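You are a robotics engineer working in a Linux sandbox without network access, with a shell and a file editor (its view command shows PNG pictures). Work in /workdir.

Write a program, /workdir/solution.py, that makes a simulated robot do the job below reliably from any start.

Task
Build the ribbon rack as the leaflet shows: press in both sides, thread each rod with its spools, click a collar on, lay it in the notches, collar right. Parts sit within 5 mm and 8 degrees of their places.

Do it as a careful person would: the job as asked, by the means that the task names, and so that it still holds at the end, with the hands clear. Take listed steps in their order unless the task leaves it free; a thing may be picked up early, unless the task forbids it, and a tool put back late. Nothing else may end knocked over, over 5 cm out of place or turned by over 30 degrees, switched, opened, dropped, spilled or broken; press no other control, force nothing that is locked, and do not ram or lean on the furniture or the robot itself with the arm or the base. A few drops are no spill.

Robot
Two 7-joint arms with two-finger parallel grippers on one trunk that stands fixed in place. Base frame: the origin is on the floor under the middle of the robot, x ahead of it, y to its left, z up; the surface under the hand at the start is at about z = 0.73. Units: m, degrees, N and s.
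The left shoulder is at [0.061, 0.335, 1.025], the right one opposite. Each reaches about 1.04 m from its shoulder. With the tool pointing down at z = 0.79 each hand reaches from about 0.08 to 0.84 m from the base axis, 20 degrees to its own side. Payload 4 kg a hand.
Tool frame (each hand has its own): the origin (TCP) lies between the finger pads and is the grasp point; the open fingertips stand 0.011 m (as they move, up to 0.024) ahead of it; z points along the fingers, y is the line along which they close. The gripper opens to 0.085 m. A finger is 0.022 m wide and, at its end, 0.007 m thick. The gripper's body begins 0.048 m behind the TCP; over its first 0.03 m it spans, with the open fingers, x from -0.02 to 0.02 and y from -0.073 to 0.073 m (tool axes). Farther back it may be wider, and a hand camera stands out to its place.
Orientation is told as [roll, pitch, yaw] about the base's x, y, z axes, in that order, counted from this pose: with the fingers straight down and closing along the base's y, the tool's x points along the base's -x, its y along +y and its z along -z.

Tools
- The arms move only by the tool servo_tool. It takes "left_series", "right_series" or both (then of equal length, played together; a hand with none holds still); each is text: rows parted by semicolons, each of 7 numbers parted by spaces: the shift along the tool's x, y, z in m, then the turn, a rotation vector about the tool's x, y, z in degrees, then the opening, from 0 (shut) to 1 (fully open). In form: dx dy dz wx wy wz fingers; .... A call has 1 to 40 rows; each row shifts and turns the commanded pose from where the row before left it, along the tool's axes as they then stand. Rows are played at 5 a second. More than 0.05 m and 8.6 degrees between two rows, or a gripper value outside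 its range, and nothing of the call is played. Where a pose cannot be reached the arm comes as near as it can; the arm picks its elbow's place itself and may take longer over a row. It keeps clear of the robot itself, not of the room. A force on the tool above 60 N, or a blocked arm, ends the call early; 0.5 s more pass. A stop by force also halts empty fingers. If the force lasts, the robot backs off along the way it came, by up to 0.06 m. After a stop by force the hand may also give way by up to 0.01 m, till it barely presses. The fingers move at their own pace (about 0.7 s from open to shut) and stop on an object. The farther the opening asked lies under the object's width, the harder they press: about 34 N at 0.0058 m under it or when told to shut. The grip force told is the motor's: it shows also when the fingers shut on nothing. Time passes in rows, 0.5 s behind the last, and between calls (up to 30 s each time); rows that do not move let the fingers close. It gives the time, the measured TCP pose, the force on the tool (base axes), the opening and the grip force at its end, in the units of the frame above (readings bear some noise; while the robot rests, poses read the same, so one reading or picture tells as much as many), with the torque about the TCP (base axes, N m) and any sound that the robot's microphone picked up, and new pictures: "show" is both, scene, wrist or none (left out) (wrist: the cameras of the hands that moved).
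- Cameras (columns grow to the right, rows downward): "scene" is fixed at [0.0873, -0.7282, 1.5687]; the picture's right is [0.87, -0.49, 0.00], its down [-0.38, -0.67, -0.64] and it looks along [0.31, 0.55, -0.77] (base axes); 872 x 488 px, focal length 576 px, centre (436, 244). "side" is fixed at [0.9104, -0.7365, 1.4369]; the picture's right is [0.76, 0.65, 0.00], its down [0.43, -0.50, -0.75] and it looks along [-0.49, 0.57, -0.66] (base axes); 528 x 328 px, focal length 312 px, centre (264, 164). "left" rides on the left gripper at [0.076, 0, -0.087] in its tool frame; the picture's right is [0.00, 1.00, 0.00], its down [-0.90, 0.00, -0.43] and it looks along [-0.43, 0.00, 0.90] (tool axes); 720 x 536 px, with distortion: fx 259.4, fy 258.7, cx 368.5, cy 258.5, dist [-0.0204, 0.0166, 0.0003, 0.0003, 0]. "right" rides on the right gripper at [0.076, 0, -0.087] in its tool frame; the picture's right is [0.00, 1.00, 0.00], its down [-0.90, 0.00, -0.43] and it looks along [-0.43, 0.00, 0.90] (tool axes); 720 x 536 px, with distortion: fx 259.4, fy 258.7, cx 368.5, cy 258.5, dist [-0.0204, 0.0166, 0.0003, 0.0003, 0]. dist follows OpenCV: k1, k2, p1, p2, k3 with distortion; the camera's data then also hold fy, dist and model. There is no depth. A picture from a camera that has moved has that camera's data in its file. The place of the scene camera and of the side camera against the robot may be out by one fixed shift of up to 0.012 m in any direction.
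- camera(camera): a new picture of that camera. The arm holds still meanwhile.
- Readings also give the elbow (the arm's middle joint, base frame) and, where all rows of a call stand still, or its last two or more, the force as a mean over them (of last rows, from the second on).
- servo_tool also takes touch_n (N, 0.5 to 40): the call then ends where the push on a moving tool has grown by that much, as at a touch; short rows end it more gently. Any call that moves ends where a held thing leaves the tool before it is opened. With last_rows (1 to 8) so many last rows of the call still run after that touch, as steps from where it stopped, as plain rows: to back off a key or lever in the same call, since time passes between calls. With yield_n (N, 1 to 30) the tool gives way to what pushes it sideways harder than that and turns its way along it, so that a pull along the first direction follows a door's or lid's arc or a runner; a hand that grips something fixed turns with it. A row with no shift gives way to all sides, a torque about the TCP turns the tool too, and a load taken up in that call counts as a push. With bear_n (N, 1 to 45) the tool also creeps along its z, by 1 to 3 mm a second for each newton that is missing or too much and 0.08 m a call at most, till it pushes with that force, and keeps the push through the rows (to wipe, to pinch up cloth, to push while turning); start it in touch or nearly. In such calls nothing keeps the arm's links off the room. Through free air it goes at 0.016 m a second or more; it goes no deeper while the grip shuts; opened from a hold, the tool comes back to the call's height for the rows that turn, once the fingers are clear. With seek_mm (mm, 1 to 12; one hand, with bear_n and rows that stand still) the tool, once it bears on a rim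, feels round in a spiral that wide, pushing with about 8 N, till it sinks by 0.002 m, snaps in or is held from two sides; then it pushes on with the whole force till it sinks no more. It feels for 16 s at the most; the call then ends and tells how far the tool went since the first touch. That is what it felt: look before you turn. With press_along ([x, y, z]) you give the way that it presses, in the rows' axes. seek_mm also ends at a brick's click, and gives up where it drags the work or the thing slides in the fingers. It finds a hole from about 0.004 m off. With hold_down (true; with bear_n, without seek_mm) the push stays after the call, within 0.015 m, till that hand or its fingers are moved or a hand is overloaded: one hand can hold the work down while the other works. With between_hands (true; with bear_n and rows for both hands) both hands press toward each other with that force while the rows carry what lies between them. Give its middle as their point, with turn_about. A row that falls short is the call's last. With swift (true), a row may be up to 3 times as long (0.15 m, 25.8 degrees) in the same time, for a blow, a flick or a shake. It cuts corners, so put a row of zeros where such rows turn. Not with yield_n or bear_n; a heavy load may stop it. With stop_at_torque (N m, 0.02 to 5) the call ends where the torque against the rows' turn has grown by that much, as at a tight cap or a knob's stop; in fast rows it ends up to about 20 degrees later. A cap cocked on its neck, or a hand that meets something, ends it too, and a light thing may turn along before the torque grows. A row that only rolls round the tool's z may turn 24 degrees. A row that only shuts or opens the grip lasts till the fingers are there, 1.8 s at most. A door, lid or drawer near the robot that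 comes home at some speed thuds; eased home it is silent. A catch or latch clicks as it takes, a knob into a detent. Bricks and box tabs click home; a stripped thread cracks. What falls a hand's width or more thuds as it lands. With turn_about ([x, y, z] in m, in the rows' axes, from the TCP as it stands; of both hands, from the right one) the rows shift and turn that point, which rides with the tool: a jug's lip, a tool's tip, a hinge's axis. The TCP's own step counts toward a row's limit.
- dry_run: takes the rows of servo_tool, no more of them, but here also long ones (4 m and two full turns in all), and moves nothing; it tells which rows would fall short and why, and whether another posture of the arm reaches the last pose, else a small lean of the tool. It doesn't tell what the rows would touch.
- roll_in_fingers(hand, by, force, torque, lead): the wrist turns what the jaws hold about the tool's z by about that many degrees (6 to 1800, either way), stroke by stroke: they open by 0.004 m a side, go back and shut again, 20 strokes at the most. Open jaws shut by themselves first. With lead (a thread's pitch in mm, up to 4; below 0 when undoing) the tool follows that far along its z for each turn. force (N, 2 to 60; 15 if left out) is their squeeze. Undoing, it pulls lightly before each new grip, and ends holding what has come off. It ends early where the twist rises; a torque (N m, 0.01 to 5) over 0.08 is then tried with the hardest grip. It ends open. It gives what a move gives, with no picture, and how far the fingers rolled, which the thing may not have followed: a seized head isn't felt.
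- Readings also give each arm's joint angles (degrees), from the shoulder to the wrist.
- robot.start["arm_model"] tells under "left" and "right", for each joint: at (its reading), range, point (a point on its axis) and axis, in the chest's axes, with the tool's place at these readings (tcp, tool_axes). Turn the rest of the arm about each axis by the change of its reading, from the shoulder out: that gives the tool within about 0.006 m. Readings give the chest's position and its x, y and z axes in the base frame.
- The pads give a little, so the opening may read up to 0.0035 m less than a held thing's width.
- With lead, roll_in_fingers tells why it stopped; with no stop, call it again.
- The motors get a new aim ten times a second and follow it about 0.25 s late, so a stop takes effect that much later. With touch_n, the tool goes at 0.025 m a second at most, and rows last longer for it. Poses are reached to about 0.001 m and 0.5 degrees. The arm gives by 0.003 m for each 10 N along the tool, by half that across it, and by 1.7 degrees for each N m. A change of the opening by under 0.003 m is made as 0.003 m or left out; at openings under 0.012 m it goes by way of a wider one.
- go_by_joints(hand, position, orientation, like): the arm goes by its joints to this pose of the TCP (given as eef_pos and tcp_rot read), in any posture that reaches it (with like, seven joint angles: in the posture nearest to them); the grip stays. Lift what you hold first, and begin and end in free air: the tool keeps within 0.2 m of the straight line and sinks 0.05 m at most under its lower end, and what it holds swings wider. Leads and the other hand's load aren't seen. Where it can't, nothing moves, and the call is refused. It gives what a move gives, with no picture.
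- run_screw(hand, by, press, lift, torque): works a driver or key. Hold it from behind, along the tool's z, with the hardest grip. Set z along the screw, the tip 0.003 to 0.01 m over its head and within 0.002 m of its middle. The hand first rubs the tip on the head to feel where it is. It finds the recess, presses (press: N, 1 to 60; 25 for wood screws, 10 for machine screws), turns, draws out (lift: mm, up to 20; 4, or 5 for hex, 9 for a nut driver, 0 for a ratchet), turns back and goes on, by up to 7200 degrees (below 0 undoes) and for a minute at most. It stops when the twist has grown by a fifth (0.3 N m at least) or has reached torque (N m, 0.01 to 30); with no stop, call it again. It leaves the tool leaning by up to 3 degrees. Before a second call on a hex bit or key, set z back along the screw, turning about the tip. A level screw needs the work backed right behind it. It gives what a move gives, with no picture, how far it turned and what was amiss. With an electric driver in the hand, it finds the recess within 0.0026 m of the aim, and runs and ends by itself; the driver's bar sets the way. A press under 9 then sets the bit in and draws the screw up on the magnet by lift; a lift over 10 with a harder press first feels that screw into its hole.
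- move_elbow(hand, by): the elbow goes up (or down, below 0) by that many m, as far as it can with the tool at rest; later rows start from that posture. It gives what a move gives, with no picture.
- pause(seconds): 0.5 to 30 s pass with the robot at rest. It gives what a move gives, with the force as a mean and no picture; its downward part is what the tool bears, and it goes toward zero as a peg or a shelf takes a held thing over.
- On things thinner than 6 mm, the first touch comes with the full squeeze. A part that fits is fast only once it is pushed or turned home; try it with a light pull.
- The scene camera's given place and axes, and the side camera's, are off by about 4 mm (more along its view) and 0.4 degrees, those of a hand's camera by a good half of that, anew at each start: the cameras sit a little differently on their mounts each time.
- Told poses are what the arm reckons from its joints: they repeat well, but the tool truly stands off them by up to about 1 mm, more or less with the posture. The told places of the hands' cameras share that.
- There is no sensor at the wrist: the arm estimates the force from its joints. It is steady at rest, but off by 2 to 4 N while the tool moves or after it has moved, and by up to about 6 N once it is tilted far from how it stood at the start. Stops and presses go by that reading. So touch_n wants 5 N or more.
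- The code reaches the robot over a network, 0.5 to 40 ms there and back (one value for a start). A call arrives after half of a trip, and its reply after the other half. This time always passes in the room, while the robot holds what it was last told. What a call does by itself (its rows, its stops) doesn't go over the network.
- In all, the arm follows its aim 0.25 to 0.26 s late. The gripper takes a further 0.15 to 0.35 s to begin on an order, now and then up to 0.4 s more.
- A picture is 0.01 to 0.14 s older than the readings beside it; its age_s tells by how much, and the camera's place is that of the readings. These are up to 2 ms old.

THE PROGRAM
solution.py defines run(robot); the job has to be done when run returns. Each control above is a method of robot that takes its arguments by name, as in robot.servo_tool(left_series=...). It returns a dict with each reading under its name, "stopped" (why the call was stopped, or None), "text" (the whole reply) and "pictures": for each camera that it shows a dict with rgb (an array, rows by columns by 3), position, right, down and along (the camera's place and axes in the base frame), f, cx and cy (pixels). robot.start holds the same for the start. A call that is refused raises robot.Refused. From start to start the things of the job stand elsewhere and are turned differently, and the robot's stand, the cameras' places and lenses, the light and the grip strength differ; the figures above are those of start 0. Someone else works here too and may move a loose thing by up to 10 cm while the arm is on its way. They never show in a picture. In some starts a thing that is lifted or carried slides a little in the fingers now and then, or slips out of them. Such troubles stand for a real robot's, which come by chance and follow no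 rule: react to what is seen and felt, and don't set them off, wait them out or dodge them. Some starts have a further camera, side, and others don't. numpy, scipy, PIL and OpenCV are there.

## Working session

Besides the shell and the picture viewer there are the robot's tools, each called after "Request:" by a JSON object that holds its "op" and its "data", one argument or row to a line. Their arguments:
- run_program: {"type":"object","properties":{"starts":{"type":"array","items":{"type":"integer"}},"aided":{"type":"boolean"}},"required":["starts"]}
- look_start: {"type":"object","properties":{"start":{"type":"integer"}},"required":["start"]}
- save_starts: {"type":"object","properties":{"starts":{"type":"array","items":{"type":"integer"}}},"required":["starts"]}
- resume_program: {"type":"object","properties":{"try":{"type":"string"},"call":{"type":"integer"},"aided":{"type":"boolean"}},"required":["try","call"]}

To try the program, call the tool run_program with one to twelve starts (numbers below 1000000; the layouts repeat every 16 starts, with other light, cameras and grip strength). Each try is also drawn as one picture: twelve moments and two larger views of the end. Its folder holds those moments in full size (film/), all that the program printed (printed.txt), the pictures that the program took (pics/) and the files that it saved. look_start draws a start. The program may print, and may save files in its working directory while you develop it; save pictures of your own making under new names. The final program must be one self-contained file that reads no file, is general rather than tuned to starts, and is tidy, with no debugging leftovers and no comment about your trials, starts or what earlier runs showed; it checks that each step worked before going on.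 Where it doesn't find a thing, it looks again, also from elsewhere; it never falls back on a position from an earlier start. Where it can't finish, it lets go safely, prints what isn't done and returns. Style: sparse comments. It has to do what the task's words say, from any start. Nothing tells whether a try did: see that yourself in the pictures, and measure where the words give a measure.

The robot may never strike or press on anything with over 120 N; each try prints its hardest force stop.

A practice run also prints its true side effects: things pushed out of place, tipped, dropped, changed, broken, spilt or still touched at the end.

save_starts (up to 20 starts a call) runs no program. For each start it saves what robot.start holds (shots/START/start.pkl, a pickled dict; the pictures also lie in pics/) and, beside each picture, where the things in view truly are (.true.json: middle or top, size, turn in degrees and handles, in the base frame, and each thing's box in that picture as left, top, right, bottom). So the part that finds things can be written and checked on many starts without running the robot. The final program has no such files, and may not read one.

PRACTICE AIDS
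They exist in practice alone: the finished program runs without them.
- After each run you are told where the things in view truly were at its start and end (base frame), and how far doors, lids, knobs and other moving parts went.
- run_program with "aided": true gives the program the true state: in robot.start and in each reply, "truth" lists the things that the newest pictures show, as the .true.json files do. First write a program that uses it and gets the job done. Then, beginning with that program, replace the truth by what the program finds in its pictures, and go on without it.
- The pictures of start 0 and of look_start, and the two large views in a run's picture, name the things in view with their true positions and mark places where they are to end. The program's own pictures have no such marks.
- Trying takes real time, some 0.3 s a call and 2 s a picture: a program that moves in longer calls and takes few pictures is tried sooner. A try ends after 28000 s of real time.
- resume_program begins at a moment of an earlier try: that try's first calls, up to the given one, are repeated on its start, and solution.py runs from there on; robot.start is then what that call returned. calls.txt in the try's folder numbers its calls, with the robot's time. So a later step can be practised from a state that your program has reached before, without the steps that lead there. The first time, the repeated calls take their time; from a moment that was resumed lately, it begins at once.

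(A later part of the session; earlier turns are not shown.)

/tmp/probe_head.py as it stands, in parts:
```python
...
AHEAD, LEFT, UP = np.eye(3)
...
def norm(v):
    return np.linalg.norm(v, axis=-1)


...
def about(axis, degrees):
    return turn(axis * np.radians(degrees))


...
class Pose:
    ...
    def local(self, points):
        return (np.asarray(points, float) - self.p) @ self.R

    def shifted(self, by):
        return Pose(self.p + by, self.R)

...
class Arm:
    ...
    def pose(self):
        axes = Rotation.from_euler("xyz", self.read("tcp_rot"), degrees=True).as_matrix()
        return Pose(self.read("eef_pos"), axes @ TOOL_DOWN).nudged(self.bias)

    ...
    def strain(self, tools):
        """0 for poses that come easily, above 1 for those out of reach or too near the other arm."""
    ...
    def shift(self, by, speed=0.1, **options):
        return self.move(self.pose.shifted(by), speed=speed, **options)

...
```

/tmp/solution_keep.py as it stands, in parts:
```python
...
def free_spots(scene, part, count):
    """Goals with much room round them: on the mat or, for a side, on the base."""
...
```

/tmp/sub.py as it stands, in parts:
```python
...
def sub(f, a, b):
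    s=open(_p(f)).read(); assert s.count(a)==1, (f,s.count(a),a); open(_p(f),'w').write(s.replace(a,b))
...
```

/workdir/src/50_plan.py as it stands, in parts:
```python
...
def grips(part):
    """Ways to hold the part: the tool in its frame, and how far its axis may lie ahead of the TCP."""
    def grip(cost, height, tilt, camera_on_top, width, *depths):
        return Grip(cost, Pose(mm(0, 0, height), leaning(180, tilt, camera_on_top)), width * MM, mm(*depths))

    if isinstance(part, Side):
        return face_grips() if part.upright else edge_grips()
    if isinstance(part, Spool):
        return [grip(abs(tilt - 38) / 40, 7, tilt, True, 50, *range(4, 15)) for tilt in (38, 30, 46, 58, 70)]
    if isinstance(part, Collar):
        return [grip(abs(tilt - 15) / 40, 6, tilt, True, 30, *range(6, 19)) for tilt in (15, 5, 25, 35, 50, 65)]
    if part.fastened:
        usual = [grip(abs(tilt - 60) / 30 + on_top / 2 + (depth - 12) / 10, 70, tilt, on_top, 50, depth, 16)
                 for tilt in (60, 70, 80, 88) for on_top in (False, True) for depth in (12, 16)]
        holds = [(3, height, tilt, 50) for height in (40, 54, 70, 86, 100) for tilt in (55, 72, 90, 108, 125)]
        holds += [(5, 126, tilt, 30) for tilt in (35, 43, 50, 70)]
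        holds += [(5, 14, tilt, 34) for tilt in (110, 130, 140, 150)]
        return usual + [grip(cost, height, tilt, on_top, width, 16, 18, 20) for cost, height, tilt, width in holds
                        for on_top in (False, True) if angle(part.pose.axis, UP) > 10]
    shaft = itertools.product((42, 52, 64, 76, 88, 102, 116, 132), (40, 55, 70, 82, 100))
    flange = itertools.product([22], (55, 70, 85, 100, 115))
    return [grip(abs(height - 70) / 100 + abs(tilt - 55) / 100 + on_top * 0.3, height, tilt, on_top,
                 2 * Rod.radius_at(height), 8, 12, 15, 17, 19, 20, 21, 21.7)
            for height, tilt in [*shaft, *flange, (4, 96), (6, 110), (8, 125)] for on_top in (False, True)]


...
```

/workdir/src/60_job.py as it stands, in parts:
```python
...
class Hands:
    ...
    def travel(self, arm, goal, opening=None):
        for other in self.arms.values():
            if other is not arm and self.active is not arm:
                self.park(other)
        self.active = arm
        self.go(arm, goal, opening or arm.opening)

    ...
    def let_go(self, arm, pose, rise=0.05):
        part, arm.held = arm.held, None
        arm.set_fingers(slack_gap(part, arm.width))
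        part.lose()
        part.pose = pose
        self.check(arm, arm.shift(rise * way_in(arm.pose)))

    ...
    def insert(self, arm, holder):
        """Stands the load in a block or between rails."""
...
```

```bash
cd /workdir && cat src/40_scene.py; cat dev/debug.py dev/resume.py mk.sh
```

```text
# ---------------------------------------------------------------- what lies where

HUES = {"blue": (0.37, 0.54, 1), "gold": (1, 0.88, 0.45), "green": (0.55, 1, 0.87), "pink": (1, 0.71, 0.92),
        "red": (1, 0.38, 0.45), "white": (0.83, 0.89, 1)}

# In the kit's frame, whose origin is under the middle of the base.
MAT = mm(-210, -500, 0), mm(260, 500, 170)
TABLE = box((-200, 900), (-1200, 1200), (-60, 0))
BRINKS = [box((-400, -185), (-900, 900), (-100, 0)), box((-400, 400), (455, 900), (-100, 0)),
          box((-400, 400), (-900, -455), (-100, 0))]
CLUTTER = [box((-200, 300), (485, 900), (0, 50)), box((320, 900), (-300, 900), (0, 260))]


def name_colour(rgb):
    """From a colour given relative to the mat's."""
    name = min(HUES, key=lambda hue: norm(rgb / rgb.max() - HUES[hue]))
    if name == "white" and rgb.max() < 1:
        return "black" if rgb.max() < 0.75 else None
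    return name if norm(rgb / rgb.max() - HUES[name]) < 0.22 else None


def is_at(rod, pose, within):
    return bool(rod.pose) and norm(rod.pose.p - pose.p) < within and angle(rod.pose.axis, pose.axis) < 5


class Scene:
    def __init__(self):
        self.kit = self.leaflet = None
        self.base, self.blocks, self.rails = Base(), [], []
        self.sides, self.rods = [Side() for _ in range(2)], [Rod() for _ in range(3)]
        self.rings = [Collar() for _ in range(3)]
        self.rows = []

    @property
    def holders(self):
        return self.blocks + self.rails

    @property
    def movable(self):
        return [self.base] + self.sides + self.rods + self.rings

    @property
    def parts(self):
        return self.holders + [part for part in self.movable if part.pose]

    @property
    def missing(self):
        return [part for part in self.movable if not part.pose]

    def solids(self, *but):
        return [solid for part in self.parts if part not in but for solid in part.solids]

    def obstacles(self, *but):
        return self.solids(*but) + self.leaflet.solids + [solid.at(self.kit) for solid in CLUTTER]

    def surroundings(self, *but):
        return self.obstacles(*but) + [TABLE.at(self.kit)]

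    def block_of(self, rod):
        return next((block for block in self.blocks if is_at(rod, block.seat, 9 * MM)), None)

    def free_holders(self, part):
        """The blocks or rails in which the part could stand."""
        others = self.solids(part, *self.holders)
        return [holder for holder in {Rod: self.blocks, Side: self.rails}.get(type(part), [])
                if clearance([holder.seat.advanced(0.02)], part.beads, others)[0] > 2 * MM]

    def is_on_base(self, part):
        return self.base.solids[0].distance(part.centre * [1, 1, 0] + self.base.centre * UP) < 10 * MM

    def is_pinned(self, part):
        return clearance([part.pose.shifted(8 * MM * UP)], part.beads, self.solids(part))[0] < -2 * MM

    def is_laid(self, rod):
        return rod.fastened and bool(self.base.pose) and is_at(rod, self.base.notches(rod.row), 5 * MM)

    def anchor(self, shots):
        """Finds the base, and by it the mat with its blocks and leaflet."""
        score, pose = Chart(shots, (0.25, -0.45), (0.95, 0.35)).candidates(self.base, 0.738, 0, 1)[0]
        if score < 0.42:
            raise Trouble("the base is not in sight")
        self.base.pose = pose
        adjust([Guess(self.base, 5, (0.2, 0.2, 2))], shots, [], 6 * MM)
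        self.lay_out()

    def lay_out(self):
        ahead = unit(self.base.pose.R[:, 0] * [1, 1, 0])
        self.kit = Pose(self.base.pose.p - Base.HEIGHT * MM * UP, swing(AHEAD, ahead))
        self.blocks = [Block(self.kit @ Pose(mm(x, 135, Block.HEIGHT))) for x in (-106, -6, 94)]
        self.rails = [Rails(self.kit @ Pose(mm(3.75, y, Rails.HEIGHT))) for y in (-125, -175)]
        self.leaflet = Leaflet(self.kit @ Pose(mm(155, 0, 0), about(LEFT, -60) @ about(UP, -90)))

    def guess(self, part, shots):
        """How far a part at rest may move in a fit; one picture tells little of heights and tilts."""
        rise = 2 if len(shots) > 1 else 0.5
        if len(shots) == 1 and (isinstance(part, Block) or isinstance(part, Rod) and self.block_of(part)):
            return Guess(part, 1.2, (0.05, 0.05, 1))
        askew = isinstance(part, Ring) and 4 < angle(part.pose.axis, UP) % 90 < 86
        askew |= isinstance(part, Side) and angle(part.pose.axis, UP) > 2
        if askew or isinstance(part, Rod):
            return Guess(part, (3, 3, 2 * rise), 4 * rise)
        return Guess(part, (3, 3, 0.3 if isinstance(part, Block) else rise), (0.05, 0.05, 2))

    def calibrate(self, shots, arms, slide=0.0):
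        """Fits the cameras' mounts and all that is found to one another."""
        guesses = [self.guess(part, shots) for part in self.parts]
        for shot in map(copy.copy, shots):
            shot.mount = HERE
            guesses.append(Guess(Pads(shot.tool), 0.2, 2, shots=[shot]))
        adjust(guesses, shots, self.parts, slide, (4, 3, 2, 1.5), arms + shots)

    def register(self, shot):
        """Trims the shot's mount to the known parts, if it shows enough of them."""
        fixed = [Guess(part, 0.01, 0.01) for part in self.parts]
        support, count = adjust(fixed, [shot], self.parts, 0, (4, 3, 2), [shot])
        if support @ count < 0.5 * count.sum() + 20:
            shot.mount = HERE

    def mat_colour(self, shot):
        if shot.mat_colour is None:
            patches = grid(np.arange(-180, 150, 10), np.r_[-420:-200:10, 100:420:10], [0]).reshape(-1, 3)
            colours, seen = shot.colours(self.kit @ (patches * MM))
            shot.mat_colour = np.median(colours[seen], axis=0) if seen.sum() > 20 else np.float32(150)
        return shot.mat_colour

    def colour_at(self, pose, patch, shots):
        """The colour of a patch, given as points and normals in that frame."""
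        points, normals, colours = pose @ patch[0], patch[1] @ pose.R.T, []
        for shot in shots:
            seen = shot.sees(points, self.solids()) & (angle(shot.pose.p - points, normals) < 68)
            colours += list(sample(shot.image, shot.project(points))[seen] / self.mat_colour(shot))
        return name_colour(np.median(colours, axis=0)) if len(colours) > 3 else None

    def read_leaflet(self, shot):
        """The rows' colours, back row first and each from flange to collar."""
        page = self.leaflet.pose
        slides = grid(np.arange(-12, 13), np.arange(-12, 13), [0]).reshape(-1, 3) * MM @ page.R.T
        score, slide = best_shift(self.leaflet, [shot], [], slides)
        cell = grid([-1.5, 0, 1.5], [-5, 0, 5], [0]).reshape(-1, 3) * MM
        rows = [[self.colour_at(page.shifted(slide), (cell + mm(x, y, 0), UP), [shot]) for x in Leaflet.CELLS]
                for y in Leaflet.ROWS]
        if score < 0.3 or any(colour not in HUES for row in rows for colour in row):
            raise Trouble("the leaflet cannot be read")
        self.rows = [row + [Collar.colour] for row in rows]
        self.rings += [Spool(colour) for row in rows for colour in row]

    def fit(self, part, shots, slide=0.0):
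        """Refines the part's pose if the pictures bear it out. Returns how well they do; None if it is out of view."""
        before, guess = part.pose, self.guess(part, shots)
        support, count = (a[0] for a in adjust([guess], shots, self.parts, slide))
        if support < part.sure or count < 25:
            part.pose = before
        return support if count >= 25 else None

    def shows_colours(self, part, shots):
        if isinstance(part, Ring):
            return self.colour_at(part.pose, part.skin(), shots) == part.colour
        return self.miscoloured(part, shots) < 2

    def miscoloured(self, part, shots):
        """How many of the spools on a rod show a colour that is not theirs."""
        spools = enumerate(part.rings[:4]) if isinstance(part, Rod) else []
        return sum(self.colour_at(part.ring_pose(i, spool), spool.girth(), shots) not in (spool.colour, None)
                   for i, spool in spools)

    def overlaps(self, part, pose, depth=5 * MM):
        solids = self.solids(part, *self.holders) + self.leaflet.solids + [TABLE.at(self.kit.advanced(-3 * MM))]
        return clearance([pose], part.beads, solids)[0] < -depth

    def review(self, shots):
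        """Forgets the places of the parts that the pictures show to be gone."""
        for shot in shots:
            self.register(shot)
        for part in self.movable:
            support = self.fit(part, shots, 4 * MM) if part.pose else None
            if isinstance(part, Rod) and part.pose and part.rings and not part.fastened:
                self.recount(part, shots)
                support = self.fit(part, shots)
            if support is not None and support < part.sure:
                part.lose()

    def recount(self, rod, shots):
        """Takes from the top of a rod's list the rings that are not on it."""
        rings, fits = rod.rings, [(0, len(rod.rings), rod.pose)]
        for count in range(len(rings), -1, -1):
            rod.rings, rod.pose = rings[:count], max(fits)[2]
            support = self.fit(rod, shots) or 0
            if support >= rod.sure:
                fits.append((support + 0.04 * count, count, rod.pose))
        _, count, rod.pose = max(fits)
        rod.rings = rings[:count]
        self.rings += rings[count:]

    def search(self, shots):
        """Looks for the missing parts all over the mat."""
        corners = self.kit @ grid(*np.transpose(MAT)).reshape(-1, 3)
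        chart = Chart(shots, corners.min(0), corners.max(0))
        self.search_rests(chart, (Base, Side, Spool))
        self.search_rests(chart, [Side], 0, Base.HEIGHT * MM)
        self.search_sides(shots)
        self.search_bare_rods(shots)
        for rod in self.rods:
            if rod.rings and not rod.pose:
                self.search_loaded_rod(rod, shots)
        for attitude, floor in ((0, 0), (1, 0), (2, 0), (0, Base.HEIGHT), (2, Base.HEIGHT), (1, Base.HEIGHT)):
            self.search_rests(chart, (Spool, Collar), attitude, floor * MM)
        for ring in self.rings:
            if not ring.pose:
                self.search_by_colour(ring, [ring.colour], shots)

    def search_rests(self, chart, kinds, attitude=0, floor=0.0):
        for kind in kinds:
            wanted = [part for part in self.missing if type(part) is kind]
            if not wanted:
                continue
            places = chart.candidates(wanted[0], self.kit.p[2] + floor, attitude, 22 if issubclass(kind, Ring) else 4)
            for (score, pose), part in itertools.product(places, wanted):
                if score > 0.25 and not part.pose:
                    part.pose = pose
                    if not self.shows_colours(part, chart.shots) or self.overlaps(part, pose):
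                        part.pose = None
                    elif (self.fit(part, chart.shots, 3 * MM) or 0) < part.sure:
                        part.pose = None

    def likeness(self, shot, colour):
        """How much each pixel looks like bare wood, a collar, or ribbon of that colour."""
        rgb = np.maximum(shot.image / self.mat_colour(shot), 0.05)
        brightness = rgb.max(2)
        hue = rgb / brightness[..., None]
        if colour == "wood":
            red, green, blue = np.log(rgb).transpose(2, 0, 1)
            warm, ruddy = red - blue, red - green
            margins = ((warm + 0.22 * np.clip(red, -0.2, 0.7) - 0.09) / 0.07, (0.12 + 0.3 * warm - ruddy) / 0.05,
                       (ruddy + 0.07) / 0.04)
        elif colour == "black":
            margins = (0.72 - brightness) / 0.15, (hue[..., 2] - 0.8) / 0.1, (hue.min(2) - 0.55) / 0.1
        else:
            off = {name: norm(hue - HUES[name]) for name in HUES}
            margins = ((0.3 - off[colour]) / 0.1, off[colour] == np.min(list(off.values()), axis=0),
                       (brightness - (1.1 if colour == "white" else 0.25)) / 0.1)
        return np.float32(np.prod(np.clip(margins, 0, 1), axis=0))

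    def cloud(self, shots, colours, sights):
        """Points that show these colours in the pictures that have them in sight, and belong to no known part."""
        def showing(points):
            points, (hits, views) = self.kit @ points, np.zeros((2, len(points)))
            for shot, image in zip(shots, maps):
                hit, seen = shot.read(image, points)
                hits, views = hits + seen * hit[:, 0], views + seen
                points, hits, views = (a[views - hits < 1.5] for a in (points, hits, views))
            return points[(views > 1 + ("wood" in colours)) & (hits > 0.78 * views)]

        maps = [np.dstack([np.max([self.likeness(shot, colour) for colour in colours], axis=0), np.float32(sight)])
                for shot, sight in zip(shots, sights)]
        space = grid(*(np.arange(a + 3 * MM, b, 4 * MM, np.float32) for a, b in zip(*MAT)))
        points = in_batches(showing, 60000, space.reshape(-1, 3))
        for solid in self.surroundings():
            points = points[solid.distance(points) > 2 * MM]
        return points[self.leaflet.solids[0].distance(points) > 12 * MM]

    def silhouette(self, part, shots):
        """For a wooden part, leaving out of account the wood that is known."""
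        wood = [solid for other in self.holders + self.sides + self.rods for solid in other.solids]
        wood += self.base.solids[len(Base.BOARD):]
        return Silhouette(part, shots, self.likeness, [shot.sight(self.parts, wood) for shot in shots])

    def slim_things(self, shot):
        """The picture's sight, without the broad stretches of wood."""
        wood = self.likeness(shot, "wood") > 0.1
        broad = cv2.dilate(np.float32(cv2.blur(np.float32(wood), (71, 71)) > 0.72), np.ones((51, 51)))
        return shot.sight(self.parts) * (1 - broad * wood)

    def search_sides(self, shots):
        """Finds sides however they lie or lean."""
        for side in self.sides:
            if not side.pose:
                silhouette = self.silhouette(side, shots)
                cloud = self.cloud(shots, ["wood"], silhouette.sights)
                poses = silhouette.scatter(cloud[norm(cloud - self.kit.p) < 0.36], self.surroundings())
                poses = silhouette.fits(poses)[:3]
                flips = [Pose(Side.CENTRE) @ spun(axis, 180) @ Pose(-Side.CENTRE) for axis in np.eye(3)]
                poses += [pose @ flip for pose in poses for flip in flips]
                self.settle(side, silhouette.fits(poses)[:5], shots)

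    def search_bare_rods(self, shots):
        wanted = [rod for rod in self.rods if not rod.pose and not rod.rings]
        if not wanted:
            return
        poses = [block.seat for block in self.blocks]
        for middle, axis in stretches(self.cloud(shots, ["wood"], map(self.slim_things, shots)), 16):
            poses += [Pose(middle, swing(UP, way * axis)) @ Pose(-Rod.CENTRE) for way in (1, -1)]
        for _ in range(len(wanted) + 1):
            poses = self.silhouette(wanted[0], shots).fits(poses)
            if any(self.settle(wanted[0], [pose], shots) for pose in poses[:10]):
                wanted.pop(0)
            if not wanted:
                return

    def search_loaded_rod(self, rod, shots):
        """Without its collar clicked on, it may have shed some of its rings."""
        rings, usual = list(rod.rings), [block.seat for block in self.blocks]
        usual += [self.base.notches(row) for row in range(3) if self.base.pose]
        while rod.rings and not self.settle(rod, usual, shots):
            self.search_by_colour(rod, {ring.colour for ring in rod.rings} - {"white", "black"} or {"white"}, shots)
            if rod.pose or rod.fastened:
                break
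            rod.rings.pop()
        self.search_bare_rods(shots)
        rod.rings = rings
        if rod.pose and not rod.fastened:
            self.recount(rod, shots)

    def search_by_colour(self, part, colours, shots):
        """Finds a ring or a loaded rod wherever and however it lies."""
        silhouette = Silhouette(part, shots, self.likeness, [shot.sight(self.parts) for shot in shots])
        poses = silhouette.scatter(self.cloud(shots, colours, silhouette.sights), self.surroundings())
        poses = silhouette.fits(poses, 0.4 if isinstance(part, Rod) else 0.55)
        self.settle(part, [pose for pose in poses if not self.overlaps(part, pose, 10 * MM)][:6], shots)

    def settle(self, part, poses, shots):
        """Gives the part the best pose near one of these, if the pictures bear one out."""
        fits = [(part.sure, None)]
        for pose, reach in itertools.product(poses, (0, 22) if isinstance(part, Rod) else [0]):
            part.pose = pose
            adjust([Guess(part, 4, 4)], shots, self.parts, 0, (5, 3))
            slides = np.arange(-reach, reach + 1)[:, None] * MM * part.pose.axis
            part.pose = part.pose.shifted(best_shift(part, shots, self.parts, slides)[1])
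            support = self.fit(part, shots) or 0
            if support >= part.sure and not self.overlaps(part, part.pose) and self.shows_colours(part, shots):
                fits.append((support, part.pose))
        part.pose = max(fits, key=lambda fit: fit[0])[1]
        return part.pose


# ---- development logging
import pickle, time, traceback, copy
np.set_printoptions(precision=1, suppress=True, linewidth=200)
_LOG = open("log.txt", "w")
_B = [None]
_N = [0]
def _now():
    return max(a.reading["time_s"] for a in _B[0].arms.values()) if _B[0] else 0
def LOG(*a):
    print("%6.1f" % _now(), *a, file=_LOG, flush=True)
def _kit(p):
    return (_B[0].scene.kit.local(p) * 1e3) if _B[0].scene.kit else p * 1e3
def _att(t):
    back = -t.axis
    return "az%d tilt%d cam%+.1f" % (np.degrees(np.arctan2(back[1], back[0])) % 360, angle(back, UP), t.R[2, 0])
def _wrap(cls, name):
    def deco(f):
        old = getattr(cls, name)
        setattr(cls, name, lambda self, *a, **k: f(old, self, *a, **k))
    return deco
@_wrap(Hands, "__init__")
def _(old, self, robot):
    old(self, robot); _B[0] = self
    pickle.dump({k: (v if k != "pictures" else {n: {a: b for a, b in p.items() if a != "rgb"} for n, p in v.items()}) for k, v in robot.start.items()}, open("start.pkl", "wb"))
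@_wrap(Hands, "shoot")
def _(old, self, arm):
    p = self.robot.camera(camera=arm.name)["pictures"][arm.name]
    s = Shot(p, arm); s.n = _N[0]; _N[0] += 1; arm.bias += arm.pose.twist_to(s.tool)
    pickle.dump(dict(hand=arm.name, pic=p, read={k: v for k, v in arm.reading.items() if k not in ("pictures", "truth")},
                     state=pickle.dumps(_plain((self.scene, arm.held, arm.hold, arm.mount, arm.width)))), open("s%03d.pkl" % s.n, "wb"))
    LOG("  shot", s.n, arm.name, "bias", arm.bias[:3] * 1e3, "j", arm.joints.round())
    return s
def _plain(x, memo=None):
    memo = {} if memo is None else memo
    if isinstance(x, (list, tuple)): return [_plain(v, memo) for v in x]
    if isinstance(x, dict): return {k: _plain(v, memo) for k, v in x.items()}
    if isinstance(x, (Part, Pose, Scene)):
        if id(x) not in memo:
            memo[id(x)] = d = {"__class__": type(x).__name__}
            d.update({k: _plain(v, memo) for k, v in vars(x).items()})
        return memo[id(x)]
    return x
@_wrap(Arm, "note")
def _(old, self, r):
    out = old(self, r)
    h = [t for t in r["text"].splitlines() if t.startswith("heard")]
    _LAST.append("%s F%s g%.1f" % (_kit(self.pose.p), self.force, self.gap * 1e3))
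    if out or h or _VERBOSE[0]: LOG("    ", self.name, _kit(self.pose.p), "F", self.force, "gap %.1f" % (self.gap * 1e3), out or "", *h)
    return out
_VERBOSE = [0]
_REV = [0]
@_wrap(Scene, "review")
def _(old, self, shots):
    k = len(_ADJ); known = [p for p in self.movable if p.pose]; old(self, shots); LOG("  review", *_ADJ[k:], "lost", *[p for p in known if not p.pose])
@_wrap(Arm, "swing_to")
def _(old, self, t):
    LOG("  SWING", self.name, self.joints.round(), self.postures([t])[0].round()); r = old(self, t)
    if r: LOG("  swing:", r[:400])
    return r
@_wrap(Arm, "reaches")
def _(old, self, path):
    robot = self.robot
    class P:
        def dry_run(_, **k):
            r = robot.dry_run(**k)
            if "would fall short" in r["text"]: LOG("  dry:", r["text"][:600].replace("\n", " | "), "of", len(list(k.values())[0].split(";")))
            return r
    self.robot = P()
    try: return old(self, path)
    finally: self.robot = robot
@_wrap(Scene, "fit")
def _(old, self, part, shots, *a, **k):
    p0 = part.centre; r = old(self, part, shots, *a, **k)
    if len(shots) < 2 or _REV[0]: LOG("  fit", part, _ADJ[-1], "moved", (part.centre - p0) * 1e3, "tilt %.1f" % angle(part.pose.axis, UP))
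    return r
@_wrap(Hands, "measure")
def _(old, self, arm, target):
    h0 = arm.hold
    try: return old(self, arm, target)
    finally:
        if arm.held:
            c = h0.local(PADS.p); d = h0.twist_to(arm.hold)
            LOG("  measure", _att(arm.pose), "hold", (arm.hold @ c - PADS.p) * 1e3, np.degrees(d[3:]), "gap %.1f" % (arm.gap * 1e3), "supports", *_ADJ[-7:])
_ADJ = []
_adjust = adjust
def adjust(*a, **k):
    r = _adjust(*a, **k); _ADJ.append("%d/%d" % (r[0][0] * 100, r[1][0])); return r
@_wrap(Hands, "take")
def _(old, self, p):
    if p.arm: LOG("  TAKE", p.part, _kit(p.part.centre), "%.2f" % p.cost, p.arm.name, _att(p.tool), "in part", p.part.pose.local(p.tool.p) * 1e3, "open %d" % (p.opening * 1e3))
    try: return old(self, p)
    except Trouble:
        if p.arm: LOG("  take failed:", _LAST[-6:])
        raise
_LAST = []
@_wrap(Scene, "search")
def _(old, self, shots):
    before = self.missing; old(self, shots)
    if len(before) < 10: LOG("  search", *["%s %s" % (p, p.pose and (_kit(p.centre), p.pose.axis.round(2))) for p in before])
    else: LOG("  search missing", *self.missing, "| rods", *[(_kit(p.pose.p), _kit(p.tip)) for p in self.rods if p.pose])
for _name in ("lower", "press"):
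    @_wrap(Hands, _name)
    def _(old, self, arm, *a, _name=_name, **k):
        _VERBOSE[0] = 1
        try: r = old(self, arm, *a, **k)
        finally: _VERBOSE[0] = 0
        LOG("  " + _name, r); return r
for _name in [n for n, f in vars(Builder).items() if callable(f) and n not in ("__init__", "step", "left_to_do", "work", "backlog", "listen")] + ["put_away"]:
    @_wrap(Builder, _name)
    def _(old, self, *a, _name=_name, **k):
        LOG(_name.upper(), *[x if not isinstance(x, list) else len(x) for x in a])
        try: return old(self, *a, **k)
        except (Trouble, self.robot.Refused) as e: LOG("TROUBLE", _name, e); _TR.append("%d:%s" % (_now(), e)); raise
_TR = []
@_wrap(Builder, "step")
def _(old, self):
    try: return old(self)
    except Trouble: raise
    except Exception as e: LOG("BUG", traceback.format_exc()); _TR.append("BUG %r" % e); raise
_run = run
def run(robot):
    try: _run(robot)
    except Exception: LOG(traceback.format_exc()); print(traceback.format_exc()[-400:])
    print("OK" if _B[0].checked else "FAIL", _TR)
    LOG("END", [str(p) for p in _B[0].scene.missing], "cpu %.0f" % time.process_time())
"""usage: resume.py RUN N  -> builds solution.py that goes on from picture N of that run"""
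import sys, pickle, base64, subprocess, os
run, n = sys.argv[1], int(sys.argv[2]); d = '/workdir/runs/' + run
shots = [pickle.load(open(d + '/s%03d.pkl' % i, 'rb')) for i in range(n + 1)]
last = {s['hand']: s['state'] for s in shots}
st = pickle.load(open(d + '/start.pkl', 'rb'))
blob = base64.b64encode(pickle.dumps((last, shots[-1]['hand'], st))).decode()
cams = [l for l in open(d + '/calls.txt') if 'camera' in l]
open('/workdir/dev/_res.py', 'w').write('''
import base64
def _rebuild(x, memo):
    if isinstance(x, list): return [_rebuild(v, memo) for v in x]
    if isinstance(x, dict) and "__class__" in x:
        if id(x) not in memo:
            memo[id(x)] = o = object.__new__(globals()[x["__class__"]])
            o.__dict__.update({k: _rebuild(v, memo) for k, v in x.items() if k != "__class__"})
        return memo[id(x)]
    if isinstance(x, dict): return {k: _rebuild(v, memo) for k, v in x.items()}
    return x
_init0 = Builder.__init__
def _init(self, robot):
    last, hand, st = pickle.loads(base64.b64decode("%s"))
    now = robot.start; robot.start = st; _init0(self, robot); robot.start = now
    r = robot.pause(seconds=0.5)
    for h, a in self.arms.items():
        W, held, hold, a.mount, width = _rebuild(pickle.loads(last[h]), {}); a.reading = r; a.opening = min(a.gap, FULL_GAP)
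        if h == hand:
            self.scene, self.active = W, a
            if not hasattr(W, 'rails'): W.rails = [Rails(W.kit @ Pose(mm(3.75, y, 9))) for y in (-125, -175)]
            if held: a.held, a.hold, a.width, a.opening = held, hold, width, (width - 8 * MM if isinstance(held, Spool) else 0)
Builder.__init__ = _init
''' % blob)
subprocess.run(['/workdir/mk.sh', 'dev/_res.py'] + sys.argv[3:]); print('call', cams[n - len(shots) + (len(shots))].split()[0])
#!/bin/sh
cd /workdir; if [ "$1" = final ]; then cat src/*.py > solution.py; else cat src/*.py dev/debug.py $@ > solution.py; fi; python3 -m py_compile solution.py && wc -l solution.py
```

```bash
cd /workdir && grep -n -v "shot\|F \[" runs/049_start150/log.txt | sed -n '30,120p' | cut -c1-260; cat /tmp/sub.py; sed -n 1,240p src/00_head.py
```

```text
74: 234.0   fit side 76/100 moved [0. 1. 0.] tilt 0.0
76: 245.3   fit base 97/107 moved [0.5 0.7 0.2] tilt 0.0
77: 245.3   measure az181 tilt8 cam+0.1 hold [-0.3 -0.   0. ] [-0.  -0.3 -0.1] gap 10.0 supports 25/62 20/55 24/46 31/52 30/55 23/56 97/107
81: 251.2   lower None
111: 283.5   press False
112: 283.5 TROUBLE press_side the side does not snap in
113: 283.5 PRESS_SIDE left
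115: 285.9   fit base 65/106 moved [-3.  -0.3 -0. ] tilt 0.0
116: 285.9   measure az179 tilt7 cam+0.1 hold [-0.9 -0.1 -2.3] [-0.   2.2  0. ] gap 10.0 supports 25/59 15/57 13/46 18/46 17/58 17/55 65/106
120: 291.8   lower None
151: 325.1   press False
152: 325.1 TROUBLE press_side the side does not snap in
153: 325.1 PUT_AWAY <<run_path>.Arm object at 0x7fc54571c190>
155: 329.1   measure az177 tilt4 cam+0.1 hold [-0. -0. -0.] [0. 0. 0.] gap 10.0 supports 18/66 18/66 14/61 15/46 20/46 17/47 26/56
157: 344.4   measure az201 tilt6 cam+0.1 hold [-0. -0. -0.] [0. 0. 0.] gap 10.0 supports 17/63 21/61 13/61 15/46 12/46 13/44 22/49
158: 344.4   dry: right hand would fall short: row 3 (row 3: joint 4 at its end (1 is at the shoulder); short by 0.007 m and 1.0 degrees; no clear posture reaches the last pose from here; it does with the tool turned by [13.0, -7.0, 1.0] degrees about the base
159: 344.4   dry: right hand would fall short: row 3 (row 3: joint 4 at its end (1 is at the shoulder); short by 0.008 m and 1.0 degrees; no clear posture reaches the last pose from here; it does with the tool turned by [13.0, -7.0, 1.0] degrees about the base
160: 344.4   dry: right hand would fall short: row 4 (row 4: joint 4 at its end (1 is at the shoulder); short by 0.006 m and 1.0 degrees; no clear posture reaches the last pose from here; it does with the tool turned by [13.0, -7.0, 1.0] degrees about the base
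161: 360.1   SWING right [ 18.  58. -18.  15. -17. 101.   4.] [21. 20.  0. 84.  0. 75. 21.]
162: 363.8   dry: right hand would fall short: row 6 (row 6: joint 4 at its end (1 is at the shoulder); short by 0.006 m and 0.0 degrees; no clear posture reaches the last pose from here; it does with the tool turned by [13.0, -7.0, 1.0] degrees about the base
163: 363.8   dry: right hand would fall short: row 6 (row 6: joint 4 at its end (1 is at the shoulder); short by 0.006 m and 0.0 degrees; no clear posture reaches the last pose from here; it does with the tool turned by [13.0, -7.0, 1.0] degrees about the base
164: 363.8   dry: right hand would fall short: row 6 (row 6: joint 4 at its end (1 is at the shoulder); short by 0.007 m and 0.0 degrees; no clear posture reaches the last pose from here; it does with the tool turned by [13.0, -7.0, 1.0] degrees about the base
167: 378.7 LOOK_AGAIN
176: 409.6   review 0/0 0/0 0/0 0/0 0/0 0/0 0/0 0/0 94/1094 65/680 73/675 77/660 76/683 91/377 89/422 89/409 89/600 77/348 81/317 93/545 82/315 83/608 77/389 91/583 83/311 69/318 77/310 75/288 lost
177: 409.6   search side None
183: 442.8   search side None
184: 442.8 TROUBLE look_again not found: side
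185: 442.8 LOOK_AGAIN
194: 487.7   review 0/0 0/0 0/0 0/0 0/0 0/0 0/0 0/0 94/925 64/666 74/667 73/696 70/640 91/414 91/425 90/411 91/607 86/511 83/567 92/531 77/403 84/604 82/442 88/399 79/238 79/451 75/391 74/307 lost
195: 487.7   search side None
201: 520.0   search side None
202: 520.0 TROUBLE look_again not found: side
203: 520.0 LOOK_AGAIN
212: 571.6   review 0/0 0/0 0/0 0/0 0/0 0/0 0/0 0/0 95/1141 69/639 70/666 73/620 73/671 85/400 89/432 89/426 90/618 84/405 85/606 94/583 76/332 84/602 80/454 89/479 79/327 84/306 78/440 82/299 lost
213: 571.6   search side None
219: 605.7   search side None
220: 605.7 TROUBLE look_again not found: side
221: 605.7 LOOK_AGAIN
230: 647.3   review 0/0 0/0 0/0 0/0 0/0 0/0 0/0 0/0 96/989 68/607 75/647 76/605 71/620 90/410 89/429 88/422 90/600 81/368 81/578 93/606 74/302 84/619 77/423 90/607 79/314 84/271 79/358 84/308 lost
231: 647.3   search side None
237: 681.4   search side None
238: 681.4 TROUBLE look_again not found: side
239: 681.4 LOOK_AGAIN
248: 727.2   review 0/0 0/0 0/0 0/0 0/0 0/0 0/0 0/0 94/987 66/730 71/702 75/702 75/701 87/395 89/418 88/402 90/613 84/315 84/546 93/595 79/402 84/611 77/406 90/605 79/274 68/373 75/408 79/333 lost
249: 727.2   search side None
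255: 759.5   search side None
256: 759.5 TROUBLE look_again not found: side
257: 759.5 LOOK_AGAIN
266: 798.0   review 0/0 0/0 0/0 0/0 0/0 0/0 0/0 0/0 95/951 69/559 75/652 75/683 75/698 87/441 89/447 88/453 89/622 85/410 80/497 94/530 77/274 86/617 76/344 91/432 86/265 81/296 77/295 83/206 lost
267: 798.0   search side None
273: 834.4   search side None
274: 834.4 TROUBLE look_again not found: side
275: 834.4 LOOK_AGAIN
284: 873.4   review 0/0 0/0 0/0 0/0 0/0 0/0 0/0 0/0 94/1080 65/564 70/687 75/692 76/648 89/387 89/415 88/389 91/609 86/445 85/505 94/556 86/238 85/536 74/408 90/487 84/247 80/245 88/200 75/397 lost
285: 873.4   search side None
291: 906.4   search side None
292: 906.4 TROUBLE look_again not found: side
293: 906.4 LOOK_AGAIN
302: 948.2   review 0/0 0/0 0/0 0/0 0/0 0/0 0/0 0/0 95/967 70/485 69/766 76/557 74/671 87/463 89/384 85/461 88/621 79/570 79/587 88/587 87/241 85/613 78/250 90/542 88/289 84/289 87/190 82/199 lost
303: 948.2   search side None
309: 981.4   search side None
310: 981.4 TROUBLE look_again not found: side
311: 981.4 WITHDRAW
312: 996.9 END ['side'] cpu 285
import glob as _g
def _p(f): return _g.glob('/workdir/src/%02d*.py'%int(f))[0]
def sub(f, a, b):
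    s=open(_p(f)).read(); assert s.count(a)==1, (f,s.count(a),a); open(_p(f),'w').write(s.replace(a,b))
def between(f,a,b):
    s=open(_p(f)).read(); i=s.index(a); return s[i:s.index(b,i)] if b else s[i:]
"""Builds the ribbon rack: two sides pressed into the base, three threaded rods in their notches."""
import collections
import contextlib
import copy
import functools
import itertools

import cv2
import numpy as np
from scipy import ndimage
from scipy.spatial.transform import Rotation

MM = 0.001
AHEAD, LEFT, UP = np.eye(3)
TOOL_DOWN = np.diag([-1.0, 1.0, -1.0])
CAMERA_ON_TOOL = np.array([0.076, 0.0, -0.087])
FULL_GAP = 0.085


class Trouble(Exception):
    """A step did not work out; it may be tried again."""


class OutOfReach(Trouble):
    """The arm did not get to the pose."""


# ---------------------------------------------------------------- geometry

def vec(*values):
    return np.array(values, float)


def mm(*values):
    return MM * np.array(values, float)


def norm(v):
    return np.linalg.norm(v, axis=-1)


def unit(v):
    return v / np.maximum(norm(v), 1e-12)[..., None]


def grid(*axes):
    return np.stack(np.meshgrid(*axes, indexing="ij"), -1)


def in_batches(function, size, *sequences):
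    """The function's results, worked out for so many items at a time to spare memory."""
    starts = range(0, len(sequences[0]), size)
    return np.concatenate([function(*(items[i:i + size] for items in sequences)) for i in starts])


def turn(rotvec):
    return cv2.Rodrigues(np.asarray(rotvec, float))[0]


def turn_of(R):
    return Rotation.from_matrix(R).as_rotvec()


def about(axis, degrees):
    return turn(axis * np.radians(degrees))


def angle(a, b):
    return np.degrees(np.arccos(np.clip(np.sum(unit(a) * unit(b), -1), -1, 1)))


def swing(a, b):
    """The least turn that takes direction a to direction b."""
    axis = np.cross(unit(a), unit(b))
    if norm(axis) < 1e-9:
        axis = np.cross(a, [0.3, 0.5, 0.8])
    return about(unit(axis), angle(a, b))


def leaning(azimuth, tilt, camera_on_top=True):
    """Tool axes with the hand `tilt` degrees off the vertical, toward `azimuth` from its fingers."""
    flip = TOOL_DOWN if camera_on_top else np.diag([1.0, -1.0, -1.0])
    return about(UP, azimuth) @ about(LEFT, tilt) @ flip


class Pose:
    def __init__(self, p, R=None):
        self.p = np.array(p, float)
        self.R = np.eye(3) if R is None else np.array(R, float)

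    def __matmul__(self, other):
        if isinstance(other, Pose):
            return Pose(self.p + self.R @ other.p, self.R @ other.R)
        return np.asarray(other, float) @ self.R.T + self.p

    @property
    def inv(self):
        return Pose(-self.R.T @ self.p, self.R.T)

    @property
    def axis(self):
        return self.R[:, 2]

    def local(self, points):
        return (np.asarray(points, float) - self.p) @ self.R

    def shifted(self, by):
        return Pose(self.p + by, self.R)

    def advanced(self, by):
        return self.shifted(by * self.axis)

    def nudged(self, twist):
        return Pose(self.p + twist[:3], turn(twist[3:]) @ self.R)

    def twist_to(self, other):
        return np.r_[other.p - self.p, turn_of(other.R @ self.R.T)]


HERE = Pose(np.zeros(3))


def spun(axis, degrees):
    return Pose(np.zeros(3), about(axis, degrees))


class Solid:
    """A box, or a cylinder along its own z."""

    def __init__(self, pose, half, is_round=False):
        self.pose, self.half, self.is_round = pose, np.array(half, float), is_round

    def at(self, pose):
        return Solid(pose @ self.pose, self.half, self.is_round)

    def distance(self, points):
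        q = self.pose.local(points)
        if self.is_round:
            out = np.stack([np.hypot(q[..., 0], q[..., 1]), np.abs(q[..., 2])], -1) - self.half[1:]
        else:
            out = np.abs(q) - self.half
        return norm(np.maximum(out, 0)) + np.minimum(out.max(-1), 0)

    def hides(self, eye, points, grown):
        half = self.half + grown
        start = self.pose.local(eye)
        ray = self.pose.local(points) - start + 1e-12
        near, far = (-half - start) / ray, (half - start) / ray
        enter, leave = np.minimum(near, far), np.maximum(near, far)
        if self.is_round:
            a, b = np.sum(ray[:, :2] ** 2, 1), ray[:, :2] @ start[:2]
            root = np.sqrt(np.maximum(b * b - a * (start[:2] @ start[:2] - half[0] ** 2), 0))
            enter[:, :2], leave[:, :2] = ((-b - root) / a)[:, None], ((-b + root) / a)[:, None]
        return np.maximum(enter.max(1), 0) < np.minimum(leave.min(1), 1)

    def beads(self):
        """Balls (x, y, z, radius) that fill the solid, with bare points on its corners."""
        r = self.half.min()
        steps = [np.linspace(r - h, h - r, 1 + int(np.ceil(1.4 * (h - r) / r))) for h in self.half]
        centres = np.array(list(itertools.product(*steps)))
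        corners = np.array(list(itertools.product((-1, 1), repeat=3))) * self.half
        if self.is_round:
            spokes = circle(1, 0, 12)[0]
            if self.half[0] > r:
                centres = spokes * (self.half[0] - r)
            corners = np.vstack([spokes * self.half[0] + end * self.half[2] * UP for end in (-1, 1)])
        return np.c_[self.pose @ np.vstack([centres, corners]), [r] * len(centres) + [0] * len(corners)]


def box(x, y, z):
    """From the spans along x, y and z in mm."""
    spans = np.sort(mm(x, y, z))
    return Solid(Pose(spans.mean(1)), np.ptp(spans, axis=1) / 2)


def drum(radius, low, high):
    return Solid(Pose(mm(0, 0, (low + high) / 2)), mm(radius, radius, (high - low) / 2), True)


def circle(radius, height, count):
    """Points on a circle round z, and its tangents there."""
    a = np.arange(count) * 2 * np.pi / count
    spokes = np.c_[np.cos(a), np.sin(a), 0 * a]
    return radius * spokes + height * UP, np.cross(UP, spokes)


def line(a, b, spacing):
    count = max(1, int(norm(b - a) / spacing))
    share = (np.arange(count) + 1) / (count + 1)
    return a + share[:, None] * (b - a), np.tile(unit(b - a), (count, 1))


def clearance(tools, beads, solids, enough=0.03):
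    """For each tool pose, the least distance from the beads that ride with it to the solids."""
    size = 1 + 60000 // len(beads)
    if len(tools) > size:
        return in_batches(lambda some: clearance(some, beads, solids, enough), size, tools)
    R, p = np.array([t.R for t in tools]), np.array([t.p for t in tools])
    points = (beads[:, :3] @ R.transpose(0, 2, 1) + p[:, None]).reshape(-1, 3)
    radii = np.tile(beads[:, 3], len(tools))
    low, high = (points - radii[:, None] - enough).T.copy(), (points + radii[:, None] + enough).T.copy()
    least = np.full(len(points), enough)
    for solid in solids:
        extent = np.abs(solid.pose.R) @ solid.half
        near = np.flatnonzero(low[2] < solid.pose.p[2] + extent[2])
        for i in (1, 0):
            near = near[(low[i, near] < solid.pose.p[i] + extent[i]) & (high[i, near] > solid.pose.p[i] - extent[i])]
        if len(near):
            least[near] = np.minimum(least[near], solid.distance(points[near]) - radii[near])
    return least.reshape(len(tools), -1).min(1)


# ---------------------------------------------------------------- the hand's shape

def fingertip(gap):
    """How far the fingertips stand ahead of the TCP."""
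    return np.interp(gap, mm(0, 20, 40, 55, 70, 85), mm(24, 23.7, 22, 19.7, 16.2, 11))


@functools.lru_cache(None)
def hand_solids(gap_mm):
    """Fingers, palm, camera and wrist in the tool frame."""
    def link(a, b, width, thickness):
        a, b = mm(0, *a), mm(0, *b)
        return Solid(Pose((a + b) / 2, swing(UP, b - a)), mm(width, thickness, norm(b - a) / MM + 8) / 2)

    h, t = gap_mm / 2, fingertip(gap_mm * MM) / MM
    elbow = (58 + 8 * gap_mm / 85, -65 - 25 * gap_mm / 85)
    finger = [box((-11, 11), (h, h + 7), (t - 37, t - 3)), box((-7, 7), (h, h + 7), (t - 7, t)),
              box((-9, 9), (h + 3, h + 14), (t - 42, t - 6)), link((h + 9, t - 30), (h + 26, t - 50), 24, 13),
              link((h + 26, t - 50), elbow, 28, 14), link((13, -78), (h + 7.5, t - 44), 40, 12)]
    body = [box((-20, 20), (-26, 26), (-90, -49)), box((-20, 20), (-62, 62), (-108, -68)), drum(38, -150, -88),
            drum(48, -350, -135), box((62, 96), (-20, 20), (-117, -84)), box((30, 80), (-20, 20), (-140, -100)),
            box((-56, -30), (-20, 20), (-120, -82)), box((30, 80), (-47, 47), (-165, -138))]
    return finger + [part.at(spun(UP, 180)) for part in finger] + body


@functools.lru_cache(None)
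def hand_beads(gap_mm):
    return np.vstack([solid.beads() for solid in hand_solids(gap_mm)])
```

```bash
cd /workdir && ls dev; cat dev/probe134.py; cat runs/048_start145/printed.txt; sed -n '340,400p' runs/048_start145/calls.txt | tr '\n' ';'; ls runs/048_start145 runs/048_start145/pics | head -30; ls runs | tail -30
```

```text
_res.py
ba.py
base.py
bench.py
cal003.pkl
debug.py
e1.py
e2.py
e3.py
e4.py
e4h.py
e5.py
e6.py
e7.py
fault.py
kin0.py
lab.py
m1.py
mounts.pkl
off.py
probe134.py
resume.py
stop_mid.py
stop_sides.py
sum.sh
survey0.py
try_side.py

def run(robot):
    b = Builder(robot); arm = b.arms["left"]; b.active = arm
    rod = next(r for r in b.scene.rods if r.row == 2)
    arm.held, arm.width, arm.opening = rod, 0.05, 0
    arm.hold = arm.pose.inv @ rod.pose.shifted(0.05 * UP)
    base = b.scene.base
    home = arm.pose
    _, tool, _ = plan_release(b.scene, arm, rod, arm.pose, arm.hold, arm.width, [(0, base.notches(2))])
    over = tool.shifted(0.06 * UP)
    worst = 0
    for i in range(240):
        goal = (over, home)[i % 2].shifted(b.random.uniform(0, 1, 3) * [-0.005, 0.005, 0.01])
        try:
            b.go(arm, goal, 0)
        except Trouble as t:
            print(i, t, arm.reading["text"][-400:]); break
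        worst = max(worst, norm(arm.force))
    print("carries", i + 1, "worst", worst, "gap", arm.gap)
    b.shoot(arm)
Given up (there is no room to take the next part). Still to do: click its collar on, lay the middle rod in its notches, thread the front rod, click its collar on, lay the front rod in its notches.
340 608.0 s servo_tool;341 609.1 s servo_tool;342 610.2 s servo_tool;343 611.3 s servo_tool;344 612.4 s servo_tool;345 613.5 s servo_tool;346 615.0 s servo_tool;347 617.9 s servo_tool;348 617.9 s dry_run;349 621.6 s servo_tool;350 621.6 s camera;351 623.6 s servo_tool;352 625.9 s servo_tool;353 627.9 s servo_tool;354 630.0 s servo_tool;355 630.1 s dry_run;356 632.8 s servo_tool;357 632.9 s dry_run;358 639.6 s servo_tool;359 639.6 s camera;360 639.8 s dry_run;361 648.3 s servo_tool;362 650.0 s servo_tool;363 650.0 s camera;364 650.1 s dry_run;365 652.0 s servo_tool;366 652.0 s camera;367 652.1 s dry_run;368 656.0 s servo_tool;369 656.0 s camera;370 656.2 s dry_run;371 660.1 s servo_tool;372 660.1 s dry_run;373 663.2 s servo_tool;374 663.2 s camera;375 663.3 s dry_run;376 666.2 s servo_tool;377 666.2 s camera;378 666.4 s dry_run;379 670.1 s servo_tool;380 670.1 s camera;381 670.2 s dry_run;382 678.7 s servo_tool;383 680.2 s servo_tool;384 680.2 s camera;385 710.2 s dry_run;386 713.1 s servo_tool;387 713.2 s camera;388 713.3 s dry_run;389 715.4 s servo_tool;390 715.4 s camera;391 715.5 s dry_run;392 724.0 s servo_tool;393 726.7 s servo_tool;394 726.7 s camera;395 726.9 s dry_run;396 735.4 s servo_tool;397 737.5 s servo_tool;398 737.5 s camera;399 737.7 s dry_run;400 742.2 s servo_tool;runs/048_start145:
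calls.txt
film
film.png
pics
printed.txt
solution.py

runs/048_start145/pics:
000_left.json
000_left.png
000_right.json
000_right.png
000_scene.json
000_scene.png
000_side.json
000_side.png
006_right.json
006_right.png
010_right.json
010_right.png
013_right.json
013_right.png
017_right.json
017_right.png
020_right.json
020_right.png
025_right.json
025_right.png
032_left.json
041_start138
041_start139
041_start140
041_start141
041_start142
041_start143
042_start134
043_start134
044_start134
045_start134
046_start134
047_start134
048_start144
048_start145
048_start146
048_start147
048_start148
048_start149
048_start150
048_start151
048_start152
048_start153
049_start150
049_start166
049_start182
049_start198
050_start154
051_start154
052_start154
053_start150
```

View /workdir/runs/048_start145/film.png

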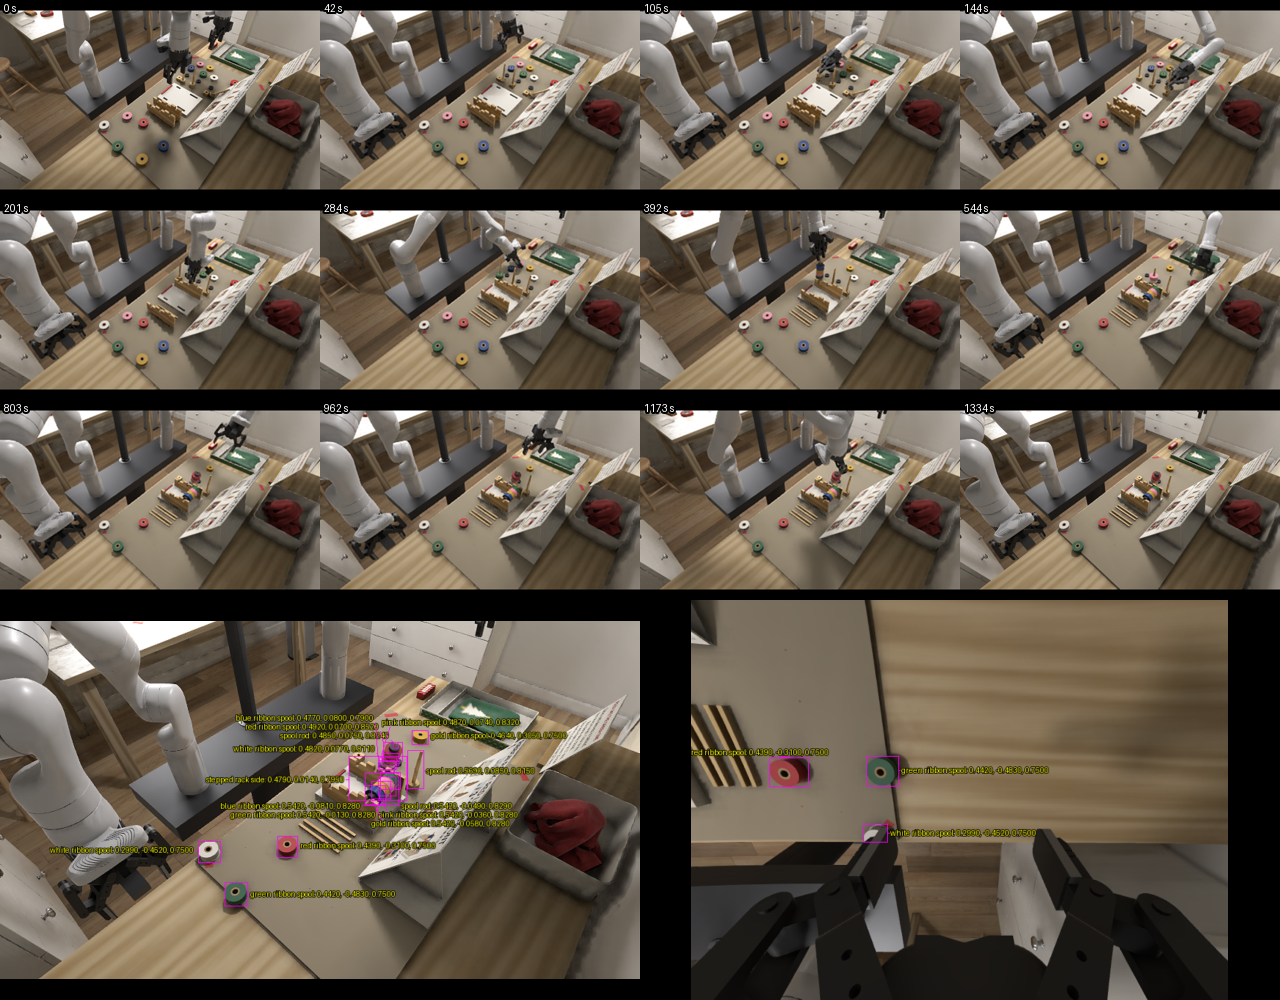

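```bash
cd /workdir && python3 - <<'EOF'
import sys; sys.path.insert(0,'/tmp')
from sub import sub
sub(60, '''        if arm.held:
            with contextlib.suppress(Trouble):
                spot = free_spots(self.scene, part, 1)[0][1]
                self.travel(arm, arm.pose.shifted(spot @ part.CENTRE - part.centre + 0.1 * UP))
            arm.shift((self.scene.kit.p[2] + 0.02 - arm.pose.p[2]) * UP, speed=0.025, touch_n=6)
            self.let_go(arm, None)
''', '''        if arm.held:
            self.set_down(arm)

    def set_down(self, arm):
        """Lowers the load, however it hangs, onto a free spot away from the table's edge."""
        part, kit, options = arm.held, self.scene.kit, []
        hand = Pose(arm.pose.p - part.centre + 0.1 * UP, arm.pose.R)
        for (cost, spot), yaw in itertools.product(free_spots(self.scene, part, 16), range(-90, 91, 30)):
            place = Pose(spot @ part.CENTRE, about(UP, yaw))
            cost += 20 * max(-0.06 - kit.local(place.p)[0], 0) + 5 * max(arm.strain([place @ hand])[0], 0.6)
            options.append((cost + abs(yaw) / 100, place @ hand))
        for _, tool in sorted(options, key=lambda option: option[0])[:6]:
            if arm.held and norm(arm.pose.p - tool.p) > 0.01:
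                with contextlib.suppress(Trouble):
                    self.travel(arm, tool)
                    break
        if arm.held:
            arm.shift((kit.p[2] + 0.02 - arm.pose.p[2]) * UP, speed=0.025, touch_n=6)
            self.let_go(arm, None)
''')
sub(60, "            if arm.held and norm(arm.pose.p - tool.p) > 0.01:\n", "            if arm.held:\n")
sub(50, '''    flange = itertools.product([22], (55, 70, 85, 100, 115))
''', '''    flange = itertools.product([22], (55, 70, 85, 100, 115))
    tip = itertools.product((134, 139), (0, 20, 40, 65, 90) if part.rings else ())
''')
sub(50, '''            for height, tilt in [*shaft, *flange, (4, 96), (6, 110), (8, 125)] for on_top in (False, True)]''',
'''            for height, tilt in [*shaft, *flange, *tip, (4, 96), (6, 110), (8, 125)] for on_top in (False, True)]''')
EOF
ls shots | tr '\n' ' '
```

```text
0 1 10 11 12 13 14 15 16 17 18 19 2 20 21 22 23 24 25 26 27 28 29 3 30 31 4 5 6 7 8 9 
```

Request:
{"op": "save_starts", "data": {
  "starts": [145,154,134]
}}

```text
shots/145: start.pkl, pics/000_scene.true.json, pics/000_right.true.json, pics/000_left.true.json, pics/000_side.true.json
shots/154: start.pkl, pics/000_scene.true.json, pics/000_right.true.json, pics/000_left.true.json, pics/000_side.true.json
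shots/134: start.pkl, pics/000_scene.true.json, pics/000_right.true.json, pics/000_left.true.json, pics/000_side.true.json
```

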